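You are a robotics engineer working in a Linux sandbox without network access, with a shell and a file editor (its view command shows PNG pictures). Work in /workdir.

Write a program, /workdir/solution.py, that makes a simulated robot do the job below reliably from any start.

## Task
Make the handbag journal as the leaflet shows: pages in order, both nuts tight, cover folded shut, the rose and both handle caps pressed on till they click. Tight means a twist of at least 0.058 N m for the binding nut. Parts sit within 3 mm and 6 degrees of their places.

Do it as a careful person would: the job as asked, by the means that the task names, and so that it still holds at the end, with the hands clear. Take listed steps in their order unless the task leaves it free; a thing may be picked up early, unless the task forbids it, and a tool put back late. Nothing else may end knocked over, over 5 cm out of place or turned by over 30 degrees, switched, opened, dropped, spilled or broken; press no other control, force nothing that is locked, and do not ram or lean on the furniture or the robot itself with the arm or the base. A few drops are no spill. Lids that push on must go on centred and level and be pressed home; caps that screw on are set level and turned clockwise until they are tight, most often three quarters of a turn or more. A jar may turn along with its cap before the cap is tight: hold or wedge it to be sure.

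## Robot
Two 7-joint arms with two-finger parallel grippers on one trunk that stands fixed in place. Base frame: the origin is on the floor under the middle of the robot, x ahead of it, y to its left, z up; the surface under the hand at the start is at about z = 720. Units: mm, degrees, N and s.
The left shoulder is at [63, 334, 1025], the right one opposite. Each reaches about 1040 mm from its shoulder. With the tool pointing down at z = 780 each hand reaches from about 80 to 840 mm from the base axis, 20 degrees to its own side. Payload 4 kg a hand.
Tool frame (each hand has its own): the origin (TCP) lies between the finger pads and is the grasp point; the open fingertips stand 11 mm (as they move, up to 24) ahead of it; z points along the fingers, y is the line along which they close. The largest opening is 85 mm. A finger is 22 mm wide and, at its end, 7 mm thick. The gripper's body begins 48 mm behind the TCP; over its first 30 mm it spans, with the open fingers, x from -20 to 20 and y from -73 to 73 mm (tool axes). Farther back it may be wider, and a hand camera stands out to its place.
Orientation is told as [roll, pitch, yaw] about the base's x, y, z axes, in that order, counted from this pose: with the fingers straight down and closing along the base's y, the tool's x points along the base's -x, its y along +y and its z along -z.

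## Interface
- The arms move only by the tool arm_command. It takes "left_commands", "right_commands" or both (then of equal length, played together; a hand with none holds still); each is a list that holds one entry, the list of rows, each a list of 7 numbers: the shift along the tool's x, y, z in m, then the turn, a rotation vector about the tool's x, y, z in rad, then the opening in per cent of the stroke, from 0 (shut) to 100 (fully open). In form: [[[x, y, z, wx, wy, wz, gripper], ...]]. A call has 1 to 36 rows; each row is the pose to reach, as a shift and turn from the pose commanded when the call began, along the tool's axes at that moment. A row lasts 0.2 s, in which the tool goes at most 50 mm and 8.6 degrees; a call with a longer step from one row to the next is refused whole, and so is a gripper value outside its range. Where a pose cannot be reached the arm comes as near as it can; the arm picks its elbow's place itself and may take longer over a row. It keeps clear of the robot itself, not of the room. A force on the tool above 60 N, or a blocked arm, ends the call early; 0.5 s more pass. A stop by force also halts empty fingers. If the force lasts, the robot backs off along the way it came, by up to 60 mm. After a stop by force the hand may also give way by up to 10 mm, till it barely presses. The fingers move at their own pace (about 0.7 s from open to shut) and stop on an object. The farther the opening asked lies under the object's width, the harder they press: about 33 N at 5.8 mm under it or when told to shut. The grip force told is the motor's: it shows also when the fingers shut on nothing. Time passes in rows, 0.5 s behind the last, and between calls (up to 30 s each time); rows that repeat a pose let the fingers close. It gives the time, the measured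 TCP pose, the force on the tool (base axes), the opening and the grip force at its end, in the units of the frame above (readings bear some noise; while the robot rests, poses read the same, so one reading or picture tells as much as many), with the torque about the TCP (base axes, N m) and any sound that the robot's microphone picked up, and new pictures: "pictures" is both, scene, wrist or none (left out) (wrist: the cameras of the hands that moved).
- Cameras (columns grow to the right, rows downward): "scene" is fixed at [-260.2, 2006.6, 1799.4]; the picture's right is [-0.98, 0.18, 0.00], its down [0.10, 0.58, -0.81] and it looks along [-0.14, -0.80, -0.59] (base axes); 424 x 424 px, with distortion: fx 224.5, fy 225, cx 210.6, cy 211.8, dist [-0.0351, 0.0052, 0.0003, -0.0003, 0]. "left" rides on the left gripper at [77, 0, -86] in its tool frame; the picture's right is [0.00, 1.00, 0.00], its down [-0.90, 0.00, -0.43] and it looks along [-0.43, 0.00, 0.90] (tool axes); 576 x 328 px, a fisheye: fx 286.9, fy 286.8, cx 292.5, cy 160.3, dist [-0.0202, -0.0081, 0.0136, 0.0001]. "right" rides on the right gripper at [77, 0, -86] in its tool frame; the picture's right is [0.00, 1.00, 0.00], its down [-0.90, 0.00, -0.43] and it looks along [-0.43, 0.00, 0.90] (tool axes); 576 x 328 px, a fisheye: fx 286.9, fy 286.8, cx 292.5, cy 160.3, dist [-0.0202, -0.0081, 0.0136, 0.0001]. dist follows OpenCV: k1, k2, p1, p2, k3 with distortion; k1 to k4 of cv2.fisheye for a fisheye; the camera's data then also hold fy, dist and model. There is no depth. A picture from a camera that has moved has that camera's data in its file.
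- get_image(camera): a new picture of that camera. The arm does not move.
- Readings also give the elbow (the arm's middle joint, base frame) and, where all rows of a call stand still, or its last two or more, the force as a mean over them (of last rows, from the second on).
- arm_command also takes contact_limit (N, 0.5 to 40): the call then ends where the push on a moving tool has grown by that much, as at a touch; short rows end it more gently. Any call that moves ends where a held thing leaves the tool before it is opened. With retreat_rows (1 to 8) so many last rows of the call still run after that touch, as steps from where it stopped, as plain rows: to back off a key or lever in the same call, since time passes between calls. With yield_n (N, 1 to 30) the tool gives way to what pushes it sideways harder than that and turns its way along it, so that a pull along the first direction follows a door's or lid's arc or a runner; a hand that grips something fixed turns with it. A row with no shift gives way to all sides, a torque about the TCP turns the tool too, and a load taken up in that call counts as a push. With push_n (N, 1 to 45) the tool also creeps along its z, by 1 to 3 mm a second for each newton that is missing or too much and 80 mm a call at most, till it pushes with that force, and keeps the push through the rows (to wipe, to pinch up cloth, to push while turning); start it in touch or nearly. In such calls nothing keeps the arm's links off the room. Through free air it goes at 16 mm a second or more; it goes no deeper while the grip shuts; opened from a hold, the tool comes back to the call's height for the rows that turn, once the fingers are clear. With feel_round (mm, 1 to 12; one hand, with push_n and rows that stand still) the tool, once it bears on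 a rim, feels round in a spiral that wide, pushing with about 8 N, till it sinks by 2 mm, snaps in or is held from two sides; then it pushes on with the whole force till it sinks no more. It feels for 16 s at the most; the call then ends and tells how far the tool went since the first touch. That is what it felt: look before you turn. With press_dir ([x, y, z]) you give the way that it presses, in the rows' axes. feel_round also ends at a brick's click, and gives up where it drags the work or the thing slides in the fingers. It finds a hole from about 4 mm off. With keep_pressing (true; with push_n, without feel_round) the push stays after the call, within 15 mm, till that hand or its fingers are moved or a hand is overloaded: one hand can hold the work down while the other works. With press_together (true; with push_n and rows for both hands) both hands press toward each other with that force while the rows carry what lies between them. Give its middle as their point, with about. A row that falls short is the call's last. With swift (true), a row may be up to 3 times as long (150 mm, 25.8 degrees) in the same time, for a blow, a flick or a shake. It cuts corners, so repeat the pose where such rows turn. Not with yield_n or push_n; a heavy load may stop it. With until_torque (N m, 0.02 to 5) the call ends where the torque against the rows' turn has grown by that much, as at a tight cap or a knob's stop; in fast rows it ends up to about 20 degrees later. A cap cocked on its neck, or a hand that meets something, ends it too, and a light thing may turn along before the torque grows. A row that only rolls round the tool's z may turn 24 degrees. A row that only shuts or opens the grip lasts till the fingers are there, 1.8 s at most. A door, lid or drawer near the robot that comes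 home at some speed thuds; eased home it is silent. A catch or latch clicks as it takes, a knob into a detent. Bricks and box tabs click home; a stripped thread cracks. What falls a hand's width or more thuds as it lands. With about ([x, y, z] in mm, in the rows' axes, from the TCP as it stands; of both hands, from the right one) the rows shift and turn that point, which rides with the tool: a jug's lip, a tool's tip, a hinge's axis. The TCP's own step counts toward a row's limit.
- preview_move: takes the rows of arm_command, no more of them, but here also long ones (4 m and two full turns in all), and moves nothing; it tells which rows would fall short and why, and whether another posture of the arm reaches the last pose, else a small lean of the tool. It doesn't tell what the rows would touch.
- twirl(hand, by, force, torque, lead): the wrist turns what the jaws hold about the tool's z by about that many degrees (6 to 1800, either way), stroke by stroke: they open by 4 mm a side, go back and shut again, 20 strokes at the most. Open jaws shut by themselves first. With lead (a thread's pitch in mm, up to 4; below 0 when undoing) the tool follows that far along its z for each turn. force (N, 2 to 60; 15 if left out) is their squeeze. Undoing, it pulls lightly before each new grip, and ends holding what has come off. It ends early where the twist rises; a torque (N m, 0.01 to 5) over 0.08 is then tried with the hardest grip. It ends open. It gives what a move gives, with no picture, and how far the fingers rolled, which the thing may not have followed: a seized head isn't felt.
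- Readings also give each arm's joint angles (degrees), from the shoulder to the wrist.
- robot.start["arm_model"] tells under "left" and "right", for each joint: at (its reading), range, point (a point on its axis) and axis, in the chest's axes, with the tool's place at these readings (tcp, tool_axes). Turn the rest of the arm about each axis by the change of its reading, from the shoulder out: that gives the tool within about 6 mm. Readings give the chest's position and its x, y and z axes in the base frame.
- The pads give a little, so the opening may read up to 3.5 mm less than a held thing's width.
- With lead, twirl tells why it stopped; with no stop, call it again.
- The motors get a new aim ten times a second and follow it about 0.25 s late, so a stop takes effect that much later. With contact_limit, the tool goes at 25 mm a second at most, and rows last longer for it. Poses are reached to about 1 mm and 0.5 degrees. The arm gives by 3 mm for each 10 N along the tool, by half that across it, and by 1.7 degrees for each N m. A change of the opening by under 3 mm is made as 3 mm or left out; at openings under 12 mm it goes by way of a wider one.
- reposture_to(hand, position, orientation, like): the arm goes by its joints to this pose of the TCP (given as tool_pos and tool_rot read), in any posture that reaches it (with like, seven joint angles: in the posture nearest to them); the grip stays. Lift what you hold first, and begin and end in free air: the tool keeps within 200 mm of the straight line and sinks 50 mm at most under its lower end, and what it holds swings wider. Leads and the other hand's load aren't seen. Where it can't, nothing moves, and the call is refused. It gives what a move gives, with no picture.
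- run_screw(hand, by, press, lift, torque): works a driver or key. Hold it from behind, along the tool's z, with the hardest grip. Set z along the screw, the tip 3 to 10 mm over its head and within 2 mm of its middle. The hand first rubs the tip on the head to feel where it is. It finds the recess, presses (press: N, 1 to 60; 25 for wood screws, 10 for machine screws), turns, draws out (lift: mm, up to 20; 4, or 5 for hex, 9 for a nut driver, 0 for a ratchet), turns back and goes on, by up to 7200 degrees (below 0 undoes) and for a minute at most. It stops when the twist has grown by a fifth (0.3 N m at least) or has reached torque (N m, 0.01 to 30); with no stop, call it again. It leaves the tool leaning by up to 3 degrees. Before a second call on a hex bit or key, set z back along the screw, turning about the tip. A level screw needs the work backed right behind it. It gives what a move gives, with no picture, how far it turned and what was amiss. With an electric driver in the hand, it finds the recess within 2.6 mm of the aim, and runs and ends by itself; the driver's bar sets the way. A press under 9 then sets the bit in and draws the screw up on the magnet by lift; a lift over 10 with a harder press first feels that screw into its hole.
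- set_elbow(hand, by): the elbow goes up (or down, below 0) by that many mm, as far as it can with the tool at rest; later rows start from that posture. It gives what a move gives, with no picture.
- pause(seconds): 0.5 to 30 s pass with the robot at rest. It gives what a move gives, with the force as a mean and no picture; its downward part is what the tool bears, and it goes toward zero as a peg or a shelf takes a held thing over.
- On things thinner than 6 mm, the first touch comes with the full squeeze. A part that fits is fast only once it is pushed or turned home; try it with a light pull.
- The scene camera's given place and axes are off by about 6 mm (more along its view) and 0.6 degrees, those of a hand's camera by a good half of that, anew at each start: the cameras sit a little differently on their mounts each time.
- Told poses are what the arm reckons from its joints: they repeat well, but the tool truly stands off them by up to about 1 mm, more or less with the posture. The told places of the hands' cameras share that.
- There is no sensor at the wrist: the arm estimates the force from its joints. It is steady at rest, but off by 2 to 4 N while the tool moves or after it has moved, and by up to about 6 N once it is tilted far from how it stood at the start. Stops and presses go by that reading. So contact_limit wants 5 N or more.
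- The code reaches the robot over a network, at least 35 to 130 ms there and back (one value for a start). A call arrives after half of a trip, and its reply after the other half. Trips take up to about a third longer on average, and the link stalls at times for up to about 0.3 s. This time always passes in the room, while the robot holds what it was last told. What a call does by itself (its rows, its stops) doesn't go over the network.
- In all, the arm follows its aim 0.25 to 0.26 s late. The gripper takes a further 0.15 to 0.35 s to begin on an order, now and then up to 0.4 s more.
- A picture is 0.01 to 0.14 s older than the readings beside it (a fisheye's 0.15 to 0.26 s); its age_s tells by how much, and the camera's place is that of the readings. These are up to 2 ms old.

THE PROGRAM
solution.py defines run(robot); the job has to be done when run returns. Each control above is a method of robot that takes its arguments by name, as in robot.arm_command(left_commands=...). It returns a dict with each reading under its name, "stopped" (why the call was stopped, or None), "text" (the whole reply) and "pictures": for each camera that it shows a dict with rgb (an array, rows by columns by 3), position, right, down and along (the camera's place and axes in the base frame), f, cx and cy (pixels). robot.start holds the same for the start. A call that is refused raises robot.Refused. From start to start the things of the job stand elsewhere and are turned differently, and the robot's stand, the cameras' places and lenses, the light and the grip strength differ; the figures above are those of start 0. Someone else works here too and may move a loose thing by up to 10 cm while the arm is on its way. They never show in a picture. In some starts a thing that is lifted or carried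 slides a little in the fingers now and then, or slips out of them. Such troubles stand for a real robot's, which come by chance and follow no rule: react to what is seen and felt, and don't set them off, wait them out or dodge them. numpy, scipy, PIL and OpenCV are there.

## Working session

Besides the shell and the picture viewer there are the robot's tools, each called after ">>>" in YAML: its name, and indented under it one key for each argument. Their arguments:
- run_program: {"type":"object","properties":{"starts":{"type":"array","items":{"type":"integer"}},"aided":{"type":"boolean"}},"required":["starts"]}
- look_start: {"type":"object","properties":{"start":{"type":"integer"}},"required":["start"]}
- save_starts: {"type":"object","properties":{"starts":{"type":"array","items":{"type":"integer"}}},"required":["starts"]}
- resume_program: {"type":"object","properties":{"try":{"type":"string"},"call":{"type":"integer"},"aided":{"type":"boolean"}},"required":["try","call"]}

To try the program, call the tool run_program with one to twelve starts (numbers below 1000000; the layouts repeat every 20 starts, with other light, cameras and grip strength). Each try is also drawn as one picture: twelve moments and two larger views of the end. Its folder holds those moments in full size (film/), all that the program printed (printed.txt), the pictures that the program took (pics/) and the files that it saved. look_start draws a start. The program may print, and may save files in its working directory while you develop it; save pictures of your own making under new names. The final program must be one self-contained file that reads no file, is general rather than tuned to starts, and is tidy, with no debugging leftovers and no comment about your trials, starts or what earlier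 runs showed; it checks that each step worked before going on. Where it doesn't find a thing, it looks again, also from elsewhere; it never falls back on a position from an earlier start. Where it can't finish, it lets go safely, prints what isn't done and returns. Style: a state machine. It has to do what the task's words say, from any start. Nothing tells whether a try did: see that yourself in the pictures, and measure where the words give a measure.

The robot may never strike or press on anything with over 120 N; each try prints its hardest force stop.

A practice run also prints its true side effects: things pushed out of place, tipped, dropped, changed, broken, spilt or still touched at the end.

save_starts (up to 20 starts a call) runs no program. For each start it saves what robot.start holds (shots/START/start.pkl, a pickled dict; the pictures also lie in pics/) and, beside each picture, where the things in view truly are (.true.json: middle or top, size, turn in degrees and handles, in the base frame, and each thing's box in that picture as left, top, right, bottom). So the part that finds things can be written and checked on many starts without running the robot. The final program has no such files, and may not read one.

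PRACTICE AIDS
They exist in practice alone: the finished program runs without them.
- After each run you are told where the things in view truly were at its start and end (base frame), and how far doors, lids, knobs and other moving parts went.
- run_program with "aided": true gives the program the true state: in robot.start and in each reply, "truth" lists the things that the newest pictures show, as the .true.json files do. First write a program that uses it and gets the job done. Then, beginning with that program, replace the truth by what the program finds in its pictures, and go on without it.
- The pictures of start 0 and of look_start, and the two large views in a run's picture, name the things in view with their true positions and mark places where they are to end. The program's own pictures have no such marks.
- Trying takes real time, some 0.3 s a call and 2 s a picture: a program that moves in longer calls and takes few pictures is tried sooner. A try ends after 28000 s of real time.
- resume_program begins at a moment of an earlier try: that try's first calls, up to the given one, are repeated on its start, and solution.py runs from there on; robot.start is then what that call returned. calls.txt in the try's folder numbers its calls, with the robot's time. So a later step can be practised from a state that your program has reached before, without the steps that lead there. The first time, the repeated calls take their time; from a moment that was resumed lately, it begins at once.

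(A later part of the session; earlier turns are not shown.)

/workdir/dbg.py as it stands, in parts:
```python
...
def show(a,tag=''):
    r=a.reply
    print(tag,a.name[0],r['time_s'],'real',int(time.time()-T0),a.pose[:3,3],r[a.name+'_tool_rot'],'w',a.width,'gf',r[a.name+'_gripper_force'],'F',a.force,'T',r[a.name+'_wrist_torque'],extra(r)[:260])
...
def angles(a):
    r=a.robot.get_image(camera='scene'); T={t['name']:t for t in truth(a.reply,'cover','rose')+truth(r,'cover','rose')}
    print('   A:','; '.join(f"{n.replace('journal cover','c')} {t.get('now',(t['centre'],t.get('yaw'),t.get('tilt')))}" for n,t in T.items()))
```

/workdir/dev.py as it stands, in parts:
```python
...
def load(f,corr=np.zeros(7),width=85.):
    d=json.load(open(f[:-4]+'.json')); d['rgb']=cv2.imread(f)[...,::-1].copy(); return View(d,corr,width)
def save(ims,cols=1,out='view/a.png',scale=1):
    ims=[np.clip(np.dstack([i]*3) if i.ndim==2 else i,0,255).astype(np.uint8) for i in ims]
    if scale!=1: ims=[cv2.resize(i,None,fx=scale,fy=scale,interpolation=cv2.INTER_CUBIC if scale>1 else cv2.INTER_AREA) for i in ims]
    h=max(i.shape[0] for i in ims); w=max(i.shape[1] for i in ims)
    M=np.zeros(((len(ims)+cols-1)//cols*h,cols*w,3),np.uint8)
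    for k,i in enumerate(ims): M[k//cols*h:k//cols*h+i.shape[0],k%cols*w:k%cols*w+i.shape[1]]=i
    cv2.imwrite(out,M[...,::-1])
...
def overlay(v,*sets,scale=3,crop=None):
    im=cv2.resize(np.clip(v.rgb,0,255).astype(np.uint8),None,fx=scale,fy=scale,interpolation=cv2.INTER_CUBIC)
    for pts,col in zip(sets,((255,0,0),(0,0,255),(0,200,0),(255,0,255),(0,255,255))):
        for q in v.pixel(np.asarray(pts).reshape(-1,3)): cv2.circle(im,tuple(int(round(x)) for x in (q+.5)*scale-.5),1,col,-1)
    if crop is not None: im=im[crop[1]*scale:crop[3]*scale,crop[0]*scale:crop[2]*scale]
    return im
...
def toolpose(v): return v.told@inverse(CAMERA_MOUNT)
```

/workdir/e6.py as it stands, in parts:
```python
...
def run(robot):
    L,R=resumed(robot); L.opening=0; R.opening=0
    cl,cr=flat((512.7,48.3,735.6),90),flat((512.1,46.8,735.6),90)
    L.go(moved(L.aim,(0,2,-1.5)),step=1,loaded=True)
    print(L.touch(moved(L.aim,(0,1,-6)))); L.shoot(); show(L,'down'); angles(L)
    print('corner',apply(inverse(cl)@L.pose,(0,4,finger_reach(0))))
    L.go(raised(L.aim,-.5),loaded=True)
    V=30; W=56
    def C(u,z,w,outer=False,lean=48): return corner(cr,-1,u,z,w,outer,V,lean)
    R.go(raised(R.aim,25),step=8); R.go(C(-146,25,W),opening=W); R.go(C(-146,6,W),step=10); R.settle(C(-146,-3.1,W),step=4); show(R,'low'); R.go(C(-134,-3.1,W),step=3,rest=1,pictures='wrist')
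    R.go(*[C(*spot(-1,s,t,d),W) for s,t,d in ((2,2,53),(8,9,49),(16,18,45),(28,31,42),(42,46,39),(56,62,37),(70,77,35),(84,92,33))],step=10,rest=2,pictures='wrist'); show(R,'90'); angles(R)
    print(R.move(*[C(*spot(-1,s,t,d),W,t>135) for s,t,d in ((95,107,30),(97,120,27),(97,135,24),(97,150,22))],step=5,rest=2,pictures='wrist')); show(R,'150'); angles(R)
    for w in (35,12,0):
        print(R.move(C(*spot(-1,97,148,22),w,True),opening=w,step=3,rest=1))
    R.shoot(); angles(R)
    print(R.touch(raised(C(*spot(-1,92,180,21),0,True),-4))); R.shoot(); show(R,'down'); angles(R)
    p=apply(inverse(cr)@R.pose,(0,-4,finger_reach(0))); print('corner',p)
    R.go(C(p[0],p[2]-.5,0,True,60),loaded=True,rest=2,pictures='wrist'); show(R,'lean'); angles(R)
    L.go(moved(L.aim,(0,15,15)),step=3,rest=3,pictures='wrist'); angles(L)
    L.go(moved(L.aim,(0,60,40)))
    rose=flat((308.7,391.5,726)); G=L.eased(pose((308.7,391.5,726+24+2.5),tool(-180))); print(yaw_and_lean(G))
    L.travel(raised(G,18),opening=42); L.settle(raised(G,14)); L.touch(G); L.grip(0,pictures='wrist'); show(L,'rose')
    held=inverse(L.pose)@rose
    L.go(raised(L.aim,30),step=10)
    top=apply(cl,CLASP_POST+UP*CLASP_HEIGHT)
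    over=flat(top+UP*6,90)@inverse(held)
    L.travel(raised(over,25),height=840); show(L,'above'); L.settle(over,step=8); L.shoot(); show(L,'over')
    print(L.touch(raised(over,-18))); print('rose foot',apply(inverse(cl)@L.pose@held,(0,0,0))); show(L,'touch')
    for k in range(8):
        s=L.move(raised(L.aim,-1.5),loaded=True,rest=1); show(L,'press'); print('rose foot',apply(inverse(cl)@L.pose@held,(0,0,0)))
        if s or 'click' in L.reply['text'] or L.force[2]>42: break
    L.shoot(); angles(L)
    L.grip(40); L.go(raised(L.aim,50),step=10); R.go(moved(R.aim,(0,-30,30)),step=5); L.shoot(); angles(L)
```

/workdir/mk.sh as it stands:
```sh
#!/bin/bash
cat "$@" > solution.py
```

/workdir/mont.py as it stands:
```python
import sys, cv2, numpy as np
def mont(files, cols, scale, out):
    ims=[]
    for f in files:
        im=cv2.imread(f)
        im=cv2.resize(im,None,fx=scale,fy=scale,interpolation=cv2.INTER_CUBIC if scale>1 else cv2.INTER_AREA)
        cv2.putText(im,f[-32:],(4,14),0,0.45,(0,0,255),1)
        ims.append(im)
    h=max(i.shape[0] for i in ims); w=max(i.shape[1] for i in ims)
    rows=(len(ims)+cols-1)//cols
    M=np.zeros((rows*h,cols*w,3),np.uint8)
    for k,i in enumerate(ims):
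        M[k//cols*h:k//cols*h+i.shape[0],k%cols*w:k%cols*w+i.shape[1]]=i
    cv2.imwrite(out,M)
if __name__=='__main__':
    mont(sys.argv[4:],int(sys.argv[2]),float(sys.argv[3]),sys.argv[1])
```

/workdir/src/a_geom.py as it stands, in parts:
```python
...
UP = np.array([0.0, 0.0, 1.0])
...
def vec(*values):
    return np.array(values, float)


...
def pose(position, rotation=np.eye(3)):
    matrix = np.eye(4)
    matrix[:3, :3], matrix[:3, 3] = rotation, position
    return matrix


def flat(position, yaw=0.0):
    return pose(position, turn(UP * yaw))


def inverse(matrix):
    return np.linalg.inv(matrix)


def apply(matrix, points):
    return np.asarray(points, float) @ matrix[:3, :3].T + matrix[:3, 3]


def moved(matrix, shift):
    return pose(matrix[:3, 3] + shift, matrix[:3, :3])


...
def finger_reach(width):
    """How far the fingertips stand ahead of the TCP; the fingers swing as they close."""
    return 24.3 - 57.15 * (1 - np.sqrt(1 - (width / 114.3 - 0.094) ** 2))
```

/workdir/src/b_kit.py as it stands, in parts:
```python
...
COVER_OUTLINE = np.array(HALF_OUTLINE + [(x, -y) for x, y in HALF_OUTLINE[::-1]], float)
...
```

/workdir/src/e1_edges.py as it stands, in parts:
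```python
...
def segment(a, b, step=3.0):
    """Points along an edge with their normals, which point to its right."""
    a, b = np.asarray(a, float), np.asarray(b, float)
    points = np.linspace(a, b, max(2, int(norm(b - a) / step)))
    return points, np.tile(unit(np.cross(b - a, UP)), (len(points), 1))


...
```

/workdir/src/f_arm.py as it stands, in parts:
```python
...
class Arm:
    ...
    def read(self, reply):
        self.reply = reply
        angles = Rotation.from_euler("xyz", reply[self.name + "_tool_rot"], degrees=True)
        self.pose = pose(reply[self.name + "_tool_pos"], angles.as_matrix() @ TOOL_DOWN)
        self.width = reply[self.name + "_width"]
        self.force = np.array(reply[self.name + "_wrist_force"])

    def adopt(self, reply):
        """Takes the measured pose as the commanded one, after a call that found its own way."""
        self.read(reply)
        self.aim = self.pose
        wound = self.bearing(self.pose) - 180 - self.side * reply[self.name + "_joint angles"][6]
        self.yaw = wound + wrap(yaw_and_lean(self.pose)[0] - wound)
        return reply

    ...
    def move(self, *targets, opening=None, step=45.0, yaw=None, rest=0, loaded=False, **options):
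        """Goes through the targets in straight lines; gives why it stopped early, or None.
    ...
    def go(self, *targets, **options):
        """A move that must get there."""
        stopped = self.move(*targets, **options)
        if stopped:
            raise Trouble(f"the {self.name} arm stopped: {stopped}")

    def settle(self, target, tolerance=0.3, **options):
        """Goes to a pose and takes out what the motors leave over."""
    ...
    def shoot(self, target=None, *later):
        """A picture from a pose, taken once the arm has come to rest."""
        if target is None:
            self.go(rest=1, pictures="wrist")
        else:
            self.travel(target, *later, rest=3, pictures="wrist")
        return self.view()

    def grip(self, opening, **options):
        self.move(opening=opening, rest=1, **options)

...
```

>>> resume_program:
  try: "runs/015_start6"
  call: 179
  aided: true

```text
start 6: the program ran to its end; ended at 364 s after 60 calls; force stops 0; side effects: hj cover front is still touched; picture: runs/016_start6/film.png
truly, at the start (base frame, mm): journal cover middle [512.0, 49.0, 753.0], turned -90.0 degrees; board page middle [347.0, 70.0, 735.0], turned -90.0 degrees; board page middle [347.0, -115.0, 735.0], turned -90.0 degrees; board page middle [347.0, 255.0, 735.0], turned -90.0 degrees; board page middle [347.0, -22.0, 735.0], turned -90.0 degrees; board page middle [347.0, 163.0, 735.0], turned -90.0 degrees; bead handle middle [492.0, -233.0, 738.0], turned -90.0 degrees; binding nut middle [339.0, 335.0, 730.0], turned 73.0 degrees; binding nut middle [590.0, 316.0, 730.0], turned -96.0 degrees; rose button middle [308.0, 392.0, 732.0], turned 0.0 degrees; handle cap middle [263.0, -363.0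, 726.0], turned -38.0 degrees; handle cap middle [294.0, -292.0, 732.0], turned 83.0 degrees; journal cover flap middle [512.0, -58.0, 735.0], turned to -0.0 degrees (shut 90.0, open 0.0); journal cover top strip middle [512.0, -16.0, 735.0], turned to -0.0 degrees (shut 90.0, open 0.0); journal cover front panel middle [512.0, 172.0, 735.0], turned to -0.0 degrees (shut 90.0, open 0.0); handle rest middle [492.0, -246.0, 730.0], turned -90.0 degrees
truly, at the end (base frame, mm): journal cover middle [514.0, 48.0, 753.0], turned -90.0 degrees; board page middle [513.0, 69.0, 737.0], turned -90.0 degrees; board page middle [514.0, 68.0, 740.0], turned -90.0 degrees; board page middle [514.0, 69.0, 743.0], turned -91.0 degrees; board page middle [514.0, 68.0, 746.0], turned -91.0 degrees; board page middle [514.0, 68.0, 749.0], turned -90.0 degrees; bead handle middle [492.0, -233.0, 738.0], turned -90.0 degrees; binding nut middle [339.0, 335.0, 730.0], turned 73.0 degrees; binding nut middle [590.0, 316.0, 730.0], turned -96.0 degrees; rose button middle [514.0, 76.0, 782.0], turned 85.0 degrees; journal cover front panel middle [514.0, 63.0, 782.0], turned to 73.4 degrees (shut 90.0, open 0.0); journal cover top strip middle [513.0, -17.0, 735.0], turned to 0.1 degrees (shut 90.0, open 0.0); journal cover flap middle [513.0, -59.0, 735.0], turned to 0.0 degrees (shut 90.0, open 0.0); pressing block middle [513.0, 66.0, 730.0], turned -90.0 degrees; journal cover spine middle [514.0, 101.0, 747.0], turned to 78.8 degrees (shut 90.0, open 0.0); project board middle [442.0, 70.0, 723.0], turned -90.0 degrees
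truly, parts that move: journal cover flap turns from 90 (shut) to 0 (open) degrees: -0 at the start, -0 to -0 on the way, 0 at the end; journal cover top strip turns from 90 (shut) to 0 (open) degrees: -0 at the start, -0 to 0.1 on the way, 0.1 at the end; journal cover front panel turns from 90 (shut) to 0 (open) degrees: -0 at the start, -0 to 95.1 on the way, 73.4 at the end; journal cover spine turns from 90 (shut) to 0 (open) degrees: 101.6 at the start, 78.8 to 101.8 on the way, 78.8 at the end
3.0], -90.0, 0); rose button ([308.0, 392.0, 732.0], 0.0, 0); c spine 93.1; c front panel 94.6; c top strip -0.0; c flap 0.0
   A: c ([513.0, 50.0, 753.0], -90.0, 0); rose button ([308.0, 392.0, 732.0], 0.0, 0); c spine 89.5; c top strip -0.0; c front panel 93.2; c flap 0.0
(-180.0, array([-0.89,  3.9 ,  0.  ]))
rose l 334.5 real 334 [309.  392.  752.5] [0.6, -3.6, 179.9] w 23.9 gf 33.0 F [ 0.  -0.4  1.1] T [0.01, -0.08, 0.02] 
above l 340.1 real 365 [512.9  26.5 828. ] [0.9, -3.4, -90.0] w 23.9 gf 33.5 F [-0.1  0.7 -0.4] T [-0.22, -0.08, 0.05] 
over l 345.4 real 392 [512.8  27.1 803.5] [0.7, -3.6, -90.3] w 23.9 gf 32.1 F [-0.3  0.7 -0.3] T [-0.11, -0.24, -0.11] 
True
rose foot [-21.3   -0.05  29.  ]
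touch l 347.9 real 406 [512.2  27.3 791.1] [0.7, -3.6, -90.3] w 23.9 gf 32.4 F [-0.8  0.2  0.6] T [0.06, -0.11, 0.19] stopped in row 9 (left hand): the force on the tool changed by as much as was asked; the commanded pose now lies on the row's line, as far along as the tool got
press l 348.9 real 411 [512.4  27.3 791.1] [0.8, -3.6, -90.3] w 23.9 gf 33.3 F [-1.5  0.6  3.7] T [0.07, -0.11, 0.17] 
rose foot [-21.3   -0.29  29.  ]
press l 349.9 real 416 [512.6  27.3 791. ] [0.8, -3.6, -90.3] w 23.9 gf 32.4 F [-2.   1.   5.4] T [0.1, -0.09, 0.18] 
rose foot [-21.3   -0.49  28.9 ]
press l 350.9 real 421 [512.7  27.3 791. ] [0.8, -3.6, -90.3] w 23.9 gf 32.7 F [-2.5  1.5  7.2] T [0.09, -0.07, 0.18] 
rose foot [-21.3   -0.59  28.9 ]
press l 351.9 real 426 [512.8  27.2 790.8] [0.8, -3.6, -90.3] w 23.9 gf 32.6 F [-3.   3.2 10.7] T [0.12, -0.06, 0.18] 
rose foot [-21.4   -0.69  28.7 ]
press l 352.9 real 431 [512.9  27.1 790.7] [0.8, -3.6, -90.4] w 23.9 gf 33.2 F [-4.1  2.6 12.5] T [0.12, -0.04, 0.17] 
rose foot [-21.5   -0.79  28.6 ]
press l 353.9 real 437 [513.1  27.  790.7] [0.8, -3.6, -90.3] w 23.9 gf 33.0 F [-5.   3.2 15.9] T [0.17, -0.01, 0.19] 
rose foot [-21.6   -0.99  28.6 ]
press l 354.9 real 442 [513.2  26.9 790.6] [1.0, -3.7, -90.3] w 23.9 gf 32.7 F [-4.3  2.8 17. ] T [0.14, -0.02, 0.2] 
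rose foot [-21.75  -1.18  28.5 ]
press l 355.9 real 449 [513.4  26.4 790.7] [1.0, -3.7, -90.3] w 23.9 gf 32.4 F [-5.3  3.6 20.4] T [0.14, 0.0, 0.18] 
rose foot [-22.25  -1.38  28.6 ]
   A: c ([514.0, 48.0, 752.0], -90.0, 0); rose button ([514.0, 26.0, 770.0], 90.0, 0); c front panel 90.9; c top strip 0.1; c flap 0.0; c spine 91.7
   A: c ([514.0, 48.0, 753.0], -90.0, 0); rose button ([514.0, 76.0, 782.0], 85.0, 28); c front panel 73.4; c top strip 0.1; c flap 0.0; c spine 78.8
```

```bash
cd /workdir; cut -c1-250 runs/016_start6/printed.txt | head -24; python3 mont.py view/a.png 3 1 $(ls runs/016_start6/pics/*{left,right}.png | sort | tail -12)
```

```text
True
down l 290.2 real 131 [513.   93.1 778.9] [-50.0, 0.1, -0.3] w 0.0 gf 25.8 F [ 1.1  0.3 -0.5] T [-0.48, 0.09, 0.1] 
   A: c ([513.0, 49.0, 753.0], -90.0, 0); rose button ([308.0, 392.0, 732.0], 0.0, 0); c spine 92.6; c flap 0.0; c top strip -0.0; c front panel 94.3
corner [28.95 -0.18 24.78]
low r 297.4 real 161 [482.1 -95.  766.7] [48.3, -0.1, -0.1] w 56.1 gf 0.0 F [ 1.7 -1.7  1.7] T [0.05, 0.22, 0.19] 
90 r 302.8 real 185 [481.5  -2.9 829.9] [48.3, -0.1, -0.1] w 56.1 gf 0.1 F [ 0.5 -0.8  1.7] T [-0.13, 0.15, 0.13] 
   A: c ([513.0, 49.0, 753.0], -90.0, 0); rose button ([308.0, 392.0, 732.0], 0.0, 0); c spine 92.9; c front panel 94.7; c top strip -0.0; c flap 0.0
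None
150 r 305.7 real 197 [482.   24.7 811.6] [48.3, -0.1, -0.1] w 56.1 gf 0.0 F [ 0.4 -1.2  3. ] T [-0.2, 0.05, 0.24] 
   A: c ([513.0, 49.0, 753.0], -90.0, 0); rose button ([308.0, 392.0, 732.0], 0.0, 0); c spine 92.9; c front panel 94.7; c top strip -0.0; c flap 0.0
None
None
None
   A: c ([513.0, 50.0, 753.0], -90.0, 0); rose button ([308.0, 392.0, 732.0], 0.0, 0); c spine 93.0; c front panel 94.6; c top strip -0.0; c flap 0.0
False
down r 314.2 real 234 [481.8   2.5 778.5] [48.3, -0.1, -0.1] w 0.0 gf 26.6 F [ 1.  -1.4  1.4] T [0.03, 0.09, 0.26] 
   A: c ([513.0, 50.0, 753.0], -90.0, 0); rose button ([308.0, 392.0, 732.0], 0.0, 0); c spine 93.0; c front panel 94.6; c top strip -0.0; c flap 0.0
corner [-29.01  30.24  23.92]
lean r 315.9 real 243 [482.1  -0.9 774.7] [60.0, 0.0, 0.0] w 0.0 gf 26.6 F [-0.6 -0.1  2.7] T [-0.3, -0.15, 0.15] 
   A: c ([513.0, 50.0, 753.0], -90.0, 0); rose button ([308.0, 392.0, 732.0], 0.0, 0); c spine 93.1; c front panel 94.6; c top strip -0.0; c flap 0.0
   A: c ([513.0, 50.0, 753.0], -90.0, 0); rose button ([308.0, 392.0, 732.0], 0.0, 0); c spine 89.5; c top strip -0.0; c front panel 93.2; c flap 0.0
(-180.0, array([-0.89,  3.9 ,  0.  ]))
rose l 334.5 real 334 [309.  392.  752.5] [0.6, -3.6, 179.9] w 23.9 gf 33.0 F [ 0.  -0.4  1.1] T [0.01, -0.08, 0.02] 
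above l 340.1 real 365 [512.9  26.5 828. ] [0.9, -3.4, -90.0] w 23.9 gf 33.5 F [-0.1  0.7 -0.4] T [-0.22, -0.08, 0.05] 
```

View /workdir/view/a.png

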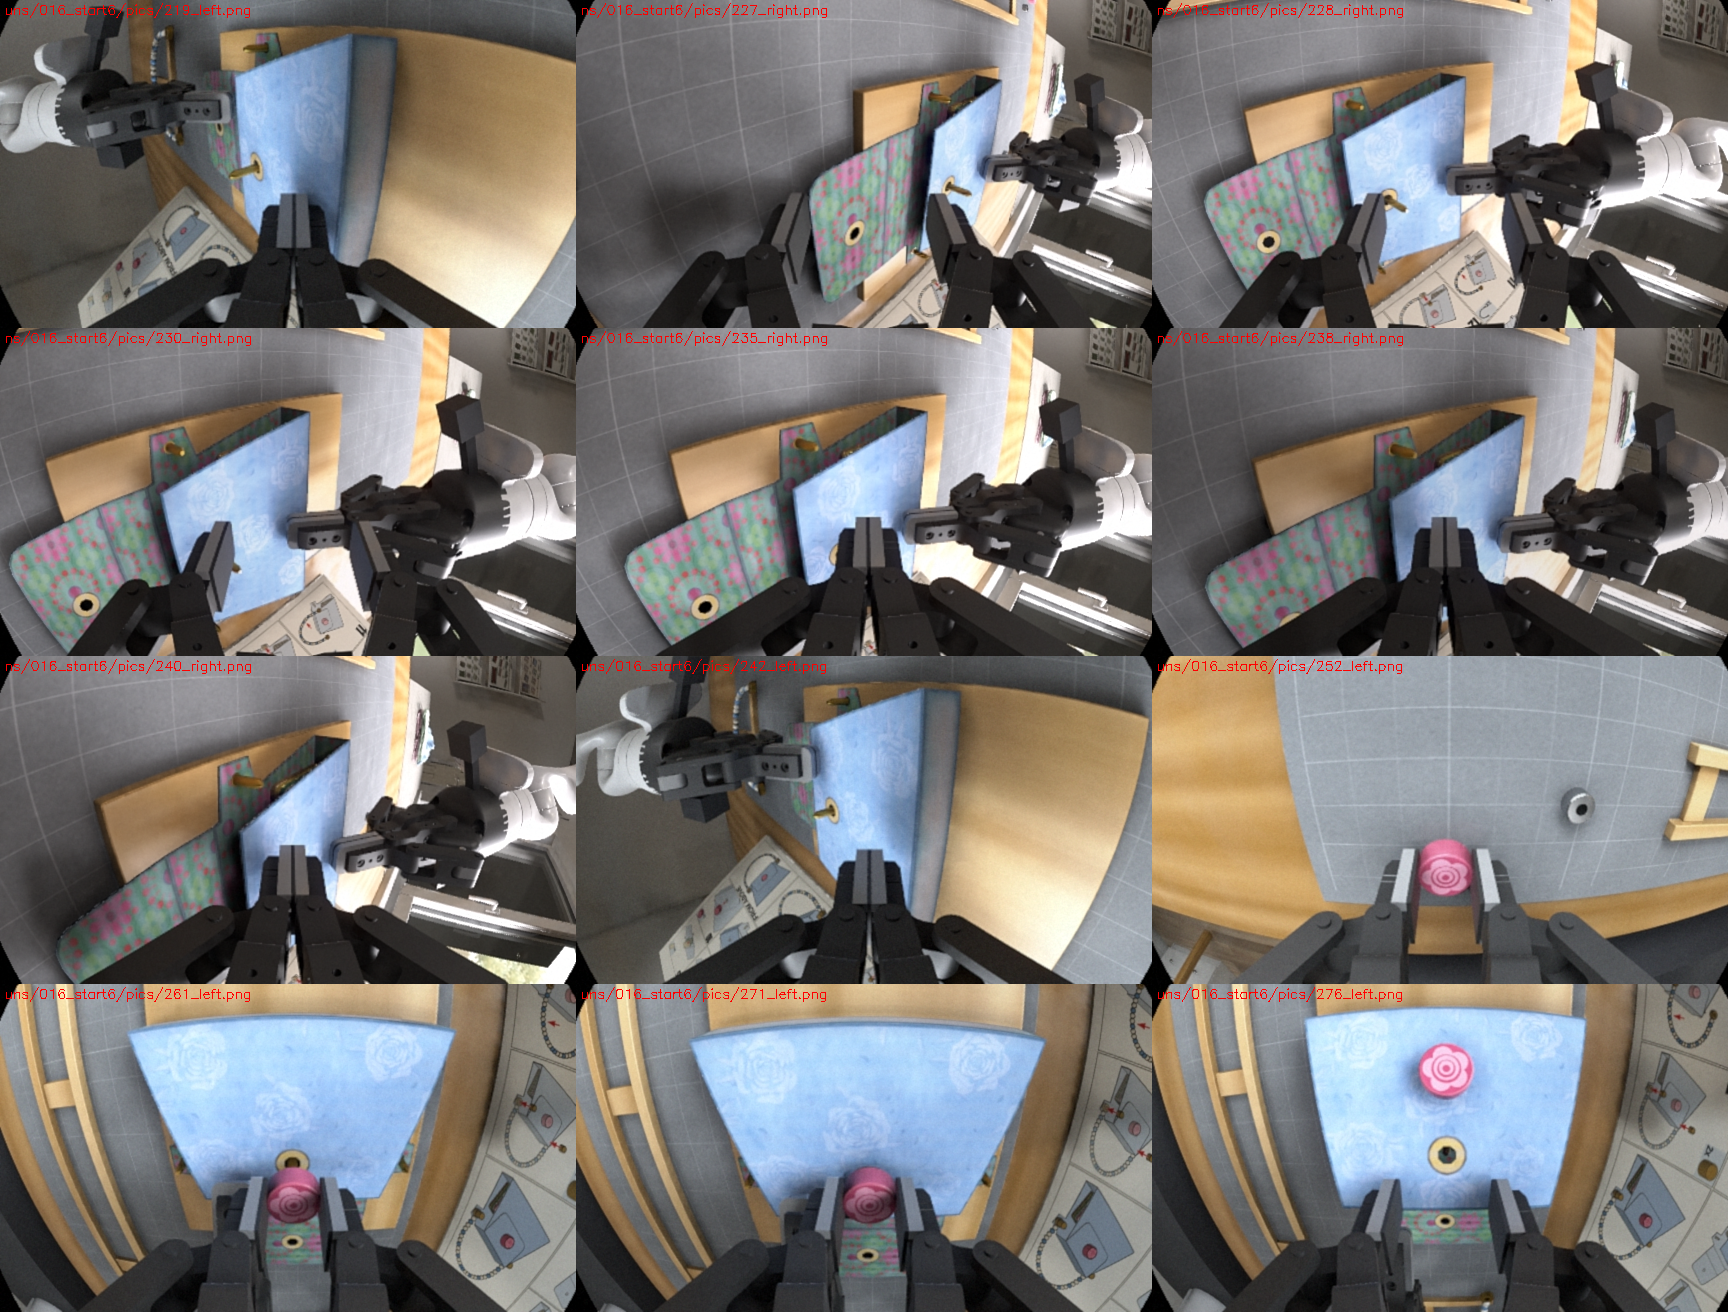

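```bash
cd /workdir && cat > t1.py <<'E'
from dev import *
cr=vec(-0.838,0.81,-5.277,-0.289,0.517,-0.01,-0.02)
v=load('runs/016_start6/pics/227_right.png',cr,56)
cover=flat((512.1,46.8,735.6),90); T=toolpose(v)
out=np.concatenate([segment((*a,0),(*b,0),2)[0] for a,b in zip(COVER_OUTLINE,np.roll(COVER_OUTLINE,1,0))])
tips=[(x,s*y,finger_reach(56)) for s in(1,-1) for x in (-11,11) for y in (28,35)]
print(apply(inverse(cover)@T,tips))
a=overlay(v,apply(cover,out),apply(T,tips),scale=4,crop=(180,130,420,320))
v=load('runs/016_start6/pics/238_right.png',cr,0); T=toolpose(v)
tips=[(x,s*y,finger_reach(0)) for s in(1,-1) for x in (-11,11) for y in (0,7)]
b=overlay(v,apply(cover,out),apply(T,tips),scale=4,crop=(180,130,420,320))
save([a,b],2)
E
python3 t1.py; sed -n 180,200p runs/016_start6/calls.txt
```

```text
[[ -98.48   18.61   37.91]
 [ -93.82   18.63   43.14]
 [ -98.48   40.61   37.86]
 [ -93.83   40.62   43.09]
 [-135.7    18.52   -3.93]
 [-140.36   18.5    -9.16]
 [-135.71   40.51   -3.98]
 [-140.36   40.5    -9.21]]
180 287.8 s arm_command
181 289.4 s arm_command
182 290.2 s arm_command
183 290.3 s get_image
184 291.1 s arm_command
185 292.5 s arm_command
186 294.0 s arm_command
187 295.0 s arm_command
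188 296.4 s arm_command
189 297.4 s arm_command
190 299.0 s arm_command
191 302.8 s arm_command
192 302.9 s get_image
193 305.7 s arm_command
194 305.8 s get_image
195 307.4 s arm_command
196 309.0 s arm_command
197 310.4 s arm_command
198 311.1 s arm_command
199 311.2 s get_image
200 313.4 s arm_command
```

View /workdir/view/a.png

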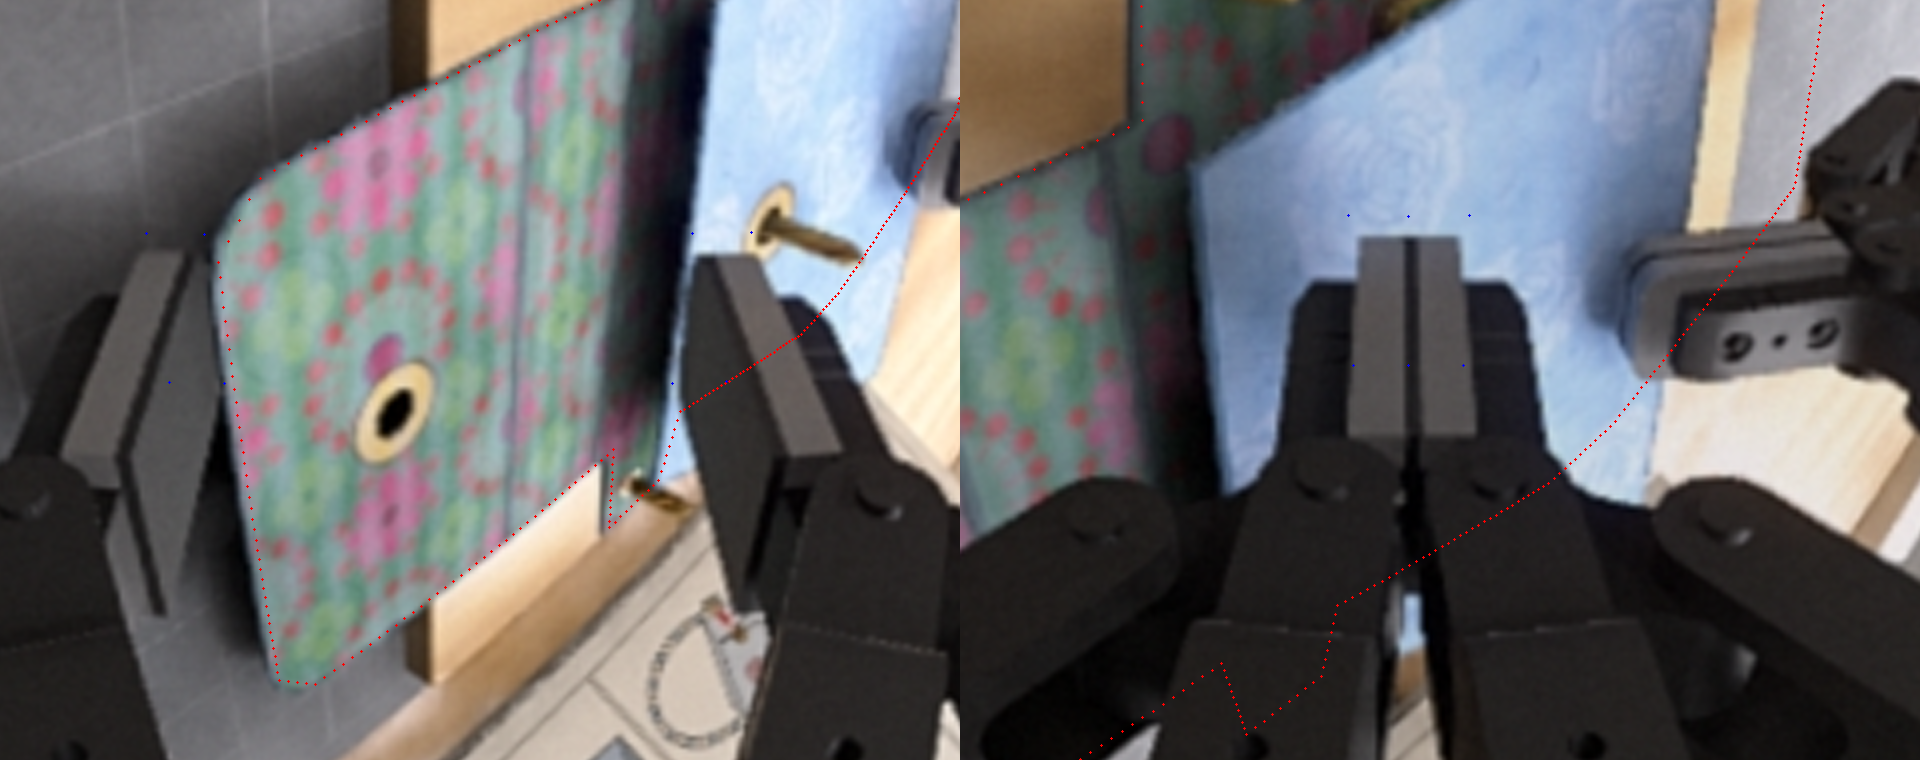

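```bash
cd /workdir && python3 - <<'E'
s=open('e6.py').read()
i=s.index("    L.go(moved(L.aim,(0,2,-1.5))"); j=s.index("    V=30")
s=s[:i]+s[j:]
s=s.replace("R.go(C(-134,-3.1,W),step=3,rest=1,pictures='wrist')","R.go(C(-134,-2.8,W),C(-131,-2.3,W),C(-128,0,W),C(-125,4,W),step=2,rest=2,pictures='wrist'); angles(R)")
s=s.replace("R.settle(C(-146,-3.1,W)","R.settle(C(-146,-2.6,W)")
s=s.replace("((2,2,53),(8,9,49),(16,18,45),(28,31,42),(42,46,39),(56,62,37),(70,77,35),(84,92,33))","((8,9,42),(16,18,39),(28,31,36),(42,46,33),(56,62,31),(70,77,30),(84,92,29))")
s=s.replace("((95,107,30),(97,120,27)","((95,107,27),(97,120,25)")
i=s.index("    for k in range(8):"); j=s.index("    L.shoot(); angles(L)\n    L.grip(40)")
s=s[:i]+'''    for f in (15,22,30,38,45):
        s=L.move(push_n=f,press_dir=list(-UP@L.aim[:3,:3]),rest=8,loaded=True); show(L,f'press {f}'); print('rose foot',apply(inverse(cl)@L.pose@held,(0,0,0)))
        if s or 'click' in L.reply['text']: break
    L.adopt(L.reply)
'''+s[j:]
open('e6.py','w').write(s)
E
./mk.sh src/[a-f]*.py dbg.py e6.py
```

```text
(no output)
```

>>> resume_program:
  try: "runs/016_start6"
  call: 184
  aided: true

```text
start 6: the program ran to its end; ended at 370 s after 55 calls; force stops 0; side effects: hj cover flap is still touched; hj rose does not stay where it was left; picture: runs/017_start6/film.png
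truly, at the start (base frame, mm): journal cover middle [512.0, 49.0, 753.0], turned -90.0 degrees; board page middle [347.0, 70.0, 735.0], turned -90.0 degrees; board page middle [347.0, -115.0, 735.0], turned -90.0 degrees; board page middle [347.0, 255.0, 735.0], turned -90.0 degrees; board page middle [347.0, -22.0, 735.0], turned -90.0 degrees; board page middle [347.0, 163.0, 735.0], turned -90.0 degrees; bead handle middle [492.0, -233.0, 738.0], turned -90.0 degrees; binding nut middle [339.0, 335.0, 730.0], turned 73.0 degrees; binding nut middle [590.0, 316.0, 730.0], turned -96.0 degrees; rose button middle [308.0, 392.0, 732.0], turned 0.0 degrees; handle cap middle [263.0, -363.0, 726.0], turned -38.0 degrees; handle cap middle [294.0, -292.0, 732.0], turned 83.0 degrees; journal cover flap middle [512.0, -58.0, 735.0], turned to -0.0 degrees (shut 90.0, open 0.0); journal cover top strip middle [512.0, -16.0, 735.0], turned to -0.0 degrees (shut 90.0, open 0.0); journal cover front panel middle [512.0, 172.0, 735.0], turned to -0.0 degrees (shut 90.0, open 0.0); handle rest middle [492.0, -246.0, 730.0], turned -90.0 degrees
truly, at the end (base frame, mm): journal cover middle [515.0, 51.0, 753.0], turned -90.0 degrees; board page middle [514.0, 71.0, 737.0], turned -90.0 degrees; board page middle [515.0, 71.0, 740.0], turned -90.0 degrees; board page middle [515.0, 71.0, 743.0], turned -90.0 degrees; board page middle [515.0, 71.0, 746.0], turned -90.0 degrees; board page middle [514.0, 71.0, 749.0], turned -90.0 degrees; bead handle middle [492.0, -233.0, 738.0], turned -90.0 degrees; binding nut middle [339.0, 335.0, 730.0], turned 73.0 degrees; binding nut middle [590.0, 316.0, 730.0], turned -96.0 degrees; rose button middle [518.0, 11.0, 777.0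], turned 94.0 degrees; journal cover flap middle [515.0, 19.0, 774.0], turned to 77.7 degrees (shut 90.0, open 0.0); journal cover front panel middle [515.0, 56.0, 763.0], turned to 89.3 degrees (shut 90.0, open 0.0); journal cover top strip middle [515.0, -3.0, 748.0], turned to 77.3 degrees (shut 90.0, open 0.0); pressing block middle [514.0, 66.0, 730.0], turned -90.0 degrees; journal cover spine middle [515.0, 102.0, 748.0], turned to 88.0 degrees (shut 90.0, open 0.0); project board middle [442.0, 70.0, 723.0], turned -90.0 degrees
truly, parts that move: journal cover flap turns from 90 (shut) to 0 (open) degrees: -0 at the start, -0 to 100.6 on the way, 77.7 at the end; journal cover top strip turns from 90 (shut) to 0 (open) degrees: -0 at the start, -0 to 99.2 on the way, 77.3 at the end; journal cover front panel turns from 90 (shut) to 0 (open) degrees: -0 at the start, -0 to 95.1 on the way, 89.3 at the end; journal cover spine turns from 90 (shut) to 0 (open) degrees: 96.7 at the start, 87.3 to 96.7 on the way, 88 at the end
wn r 318.1 real 139 [482.    2.4 787. ] [48.0, -0.2, 0.3] w 0.0 gf 26.7 F [-0.2 -0.8  3. ] T [-0.21, 0.04, 0.03] 
   A: c ([513.0, 50.0, 753.0], -90.0, 0); rose button ([308.0, 392.0, 732.0], 0.0, 0); c spine 92.4; c flap 59.4; c front panel 95.1; c top strip 99.2
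corner [-29.21  30.11  32.34]
lean r 319.8 real 148 [481.9  -0.8 783.7] [60.2, 0.4, -0.1] w 0.0 gf 25.9 F [ 0.3 -2.7  6.4] T [-0.19, 0.0, 0.16] 
   A: c ([513.0, 50.0, 753.0], -90.0, 0); rose button ([308.0, 392.0, 732.0], 0.0, 0); c spine 91.9; c flap 59.9; c front panel 95.0; c top strip 98.9
   A: c ([513.0, 50.0, 753.0], -90.0, 0); rose button ([308.0, 392.0, 732.0], 0.0, 0); c flap 60.1; c spine 91.2; c top strip 98.9; c front panel 95.0
(-180.0, array([-0.89,  3.9 ,  0.  ]))
rose l 338.3 real 231 [308.8 391.2 752.1] [1.0, -3.7, -179.6] w 23.9 gf 32.6 F [0.  1.1 0. ] T [-0.13, -0.08, -0.06] 
above l 344.0 real 260 [514.4  27.  828.5] [1.2, -3.8, -89.5] w 23.9 gf 32.8 F [-1.   0.4 -0.8] T [-0.09, -0.12, 0.0] 
over l 349.3 real 282 [512.3  25.9 804.1] [1.2, -3.8, -89.5] w 23.9 gf 32.8 F [-1.6  0.7  0. ] T [-0.02, -0.25, -0.15] 
True
rose foot [-22.25  -0.79  35.1 ]
touch l 351.3 real 292 [513.7  26.2 796.8] [1.2, -3.8, -89.4] w 23.9 gf 32.8 F [0.3 0.5 0.2] T [-0.3, -0.15, 0.16] stopped in row 7 (left hand): the force on the tool changed by as much as was asked; the commanded pose now lies on the row's line, as far along as the tool got
press 15 l 353.5 real 303 [514.5  24.6 795.5] [1.1, -4.3, -89.6] w 23.9 gf 32.4 F [-1.9  3.  15.6] T [-0.23, -0.17, 0.11] 
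rose foot [-24.07  -1.55  33.8 ]
press 22 l 355.6 real 314 [515.3  21.9 791.5] [1.4, -4.4, -89.9] w 23.9 gf 32.6 F [-0.5 -1.8 16.4] T [-0.2, 0.0, 0.03] 
rose foot [-26.82  -2.48  29.8 ]
press 30 l 357.8 real 324 [516.3  21.  784.6] [1.6, -4.7, -89.9] w 23.9 gf 32.9 F [-3.1 -0.2 30.1] T [-0.02, 0.08, 0.03] 
rose foot [-27.85  -3.57  22.9 ]
press 38 l 360.0 real 334 [516.7  20.5 784.2] [1.8, -4.9, -90.0] w 23.9 gf 32.9 F [-4.   0.7 37.9] T [-0.03, 0.16, 0.01] 
rose foot [-28.44  -4.06  22.51]
press 45 l 362.2 real 345 [517.5  20.3 784.1] [1.7, -5.0, -90.0] w 23.9 gf 32.4 F [-5.6  2.3 46.1] T [-0.06, 0.33, 0.0] 
rose foot [-28.69  -4.82  22.41]
   A: c ([515.0, 51.0, 752.0], -90.0, 0); rose button ([518.0, 18.0, 772.0], 92.0, 28); c flap 100.6; c top strip 86.8; c front panel 94.3; c spine 94.5
   A: c ([515.0, 51.0, 753.0], -90.0, 0); rose button ([518.0, 11.0, 777.0], 94.0, 25); c flap 77.7; c front panel 89.3; c top strip 77.3; c spine 88.0
```

```bash
cd /workdir; cut -c1-250 runs/017_start6/printed.txt | head -22; python3 mont.py view/a.png 3 1 $(ls runs/017_start6/pics/*{left,right}.png | sort | tail -12)
```

```text
low r 299.4 real 52 [482.4 -95.2 767.4] [47.8, 0.0, 0.3] w 56.1 gf 0.1 F [ 0.8 -1.2  2. ] T [0.01, 0.06, 0.14] 
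   A: c ([513.0, 50.0, 753.0], -90.0, 0); rose button ([308.0, 392.0, 732.0], 0.0, 0); c spine 92.8; c front panel 94.8; c flap 3.9; c top strip 6.0
90 r 306.8 real 84 [481.8  -2.3 825.7] [47.8, 0.0, 0.3] w 56.1 gf 0.1 F [ 0.6 -1.2  1.7] T [-0.02, -0.05, 0.11] 
   A: c ([513.0, 50.0, 753.0], -90.0, 0); rose button ([308.0, 392.0, 732.0], 0.0, 0); c spine 92.9; c front panel 94.7; c flap 7.4; c top strip 80.9
None
150 r 309.7 real 99 [481.8  24.8 810.9] [47.8, -0.1, 0.3] w 56.1 gf 0.3 F [ 1.  -2.3  2. ] T [0.12, -0.05, 0.16] 
   A: c ([513.0, 50.0, 753.0], -90.0, 0); rose button ([308.0, 392.0, 732.0], 0.0, 0); c spine 92.8; c flap 44.3; c front panel 94.8; c top strip 98.7
None
None
None
   A: c ([513.0, 50.0, 753.0], -90.0, 0); rose button ([308.0, 392.0, 732.0], 0.0, 0); c spine 92.6; c flap 40.2; c front panel 95.0; c top strip 98.9
True
down r 318.1 real 139 [482.    2.4 787. ] [48.0, -0.2, 0.3] w 0.0 gf 26.7 F [-0.2 -0.8  3. ] T [-0.21, 0.04, 0.03] 
   A: c ([513.0, 50.0, 753.0], -90.0, 0); rose button ([308.0, 392.0, 732.0], 0.0, 0); c spine 92.4; c flap 59.4; c front panel 95.1; c top strip 99.2
corner [-29.21  30.11  32.34]
lean r 319.8 real 148 [481.9  -0.8 783.7] [60.2, 0.4, -0.1] w 0.0 gf 25.9 F [ 0.3 -2.7  6.4] T [-0.19, 0.0, 0.16] 
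   A: c ([513.0, 50.0, 753.0], -90.0, 0); rose button ([308.0, 392.0, 732.0], 0.0, 0); c spine 91.9; c flap 59.9; c front panel 95.0; c top strip 98.9
   A: c ([513.0, 50.0, 753.0], -90.0, 0); rose button ([308.0, 392.0, 732.0], 0.0, 0); c flap 60.1; c spine 91.2; c top strip 98.9; c front panel 95.0
(-180.0, array([-0.89,  3.9 ,  0.  ]))
rose l 338.3 real 231 [308.8 391.2 752.1] [1.0, -3.7, -179.6] w 23.9 gf 32.6 F [0.  1.1 0. ] T [-0.13, -0.08, -0.06] 
above l 344.0 real 260 [514.4  27.  828.5] [1.2, -3.8, -89.5] w 23.9 gf 32.8 F [-1.   0.4 -0.8] T [-0.09, -0.12, 0.0] 
over l 349.3 real 282 [512.3  25.9 804.1] [1.2, -3.8, -89.5] w 23.9 gf 32.8 F [-1.6  0.7  0. ] T [-0.02, -0.25, -0.15] 
```

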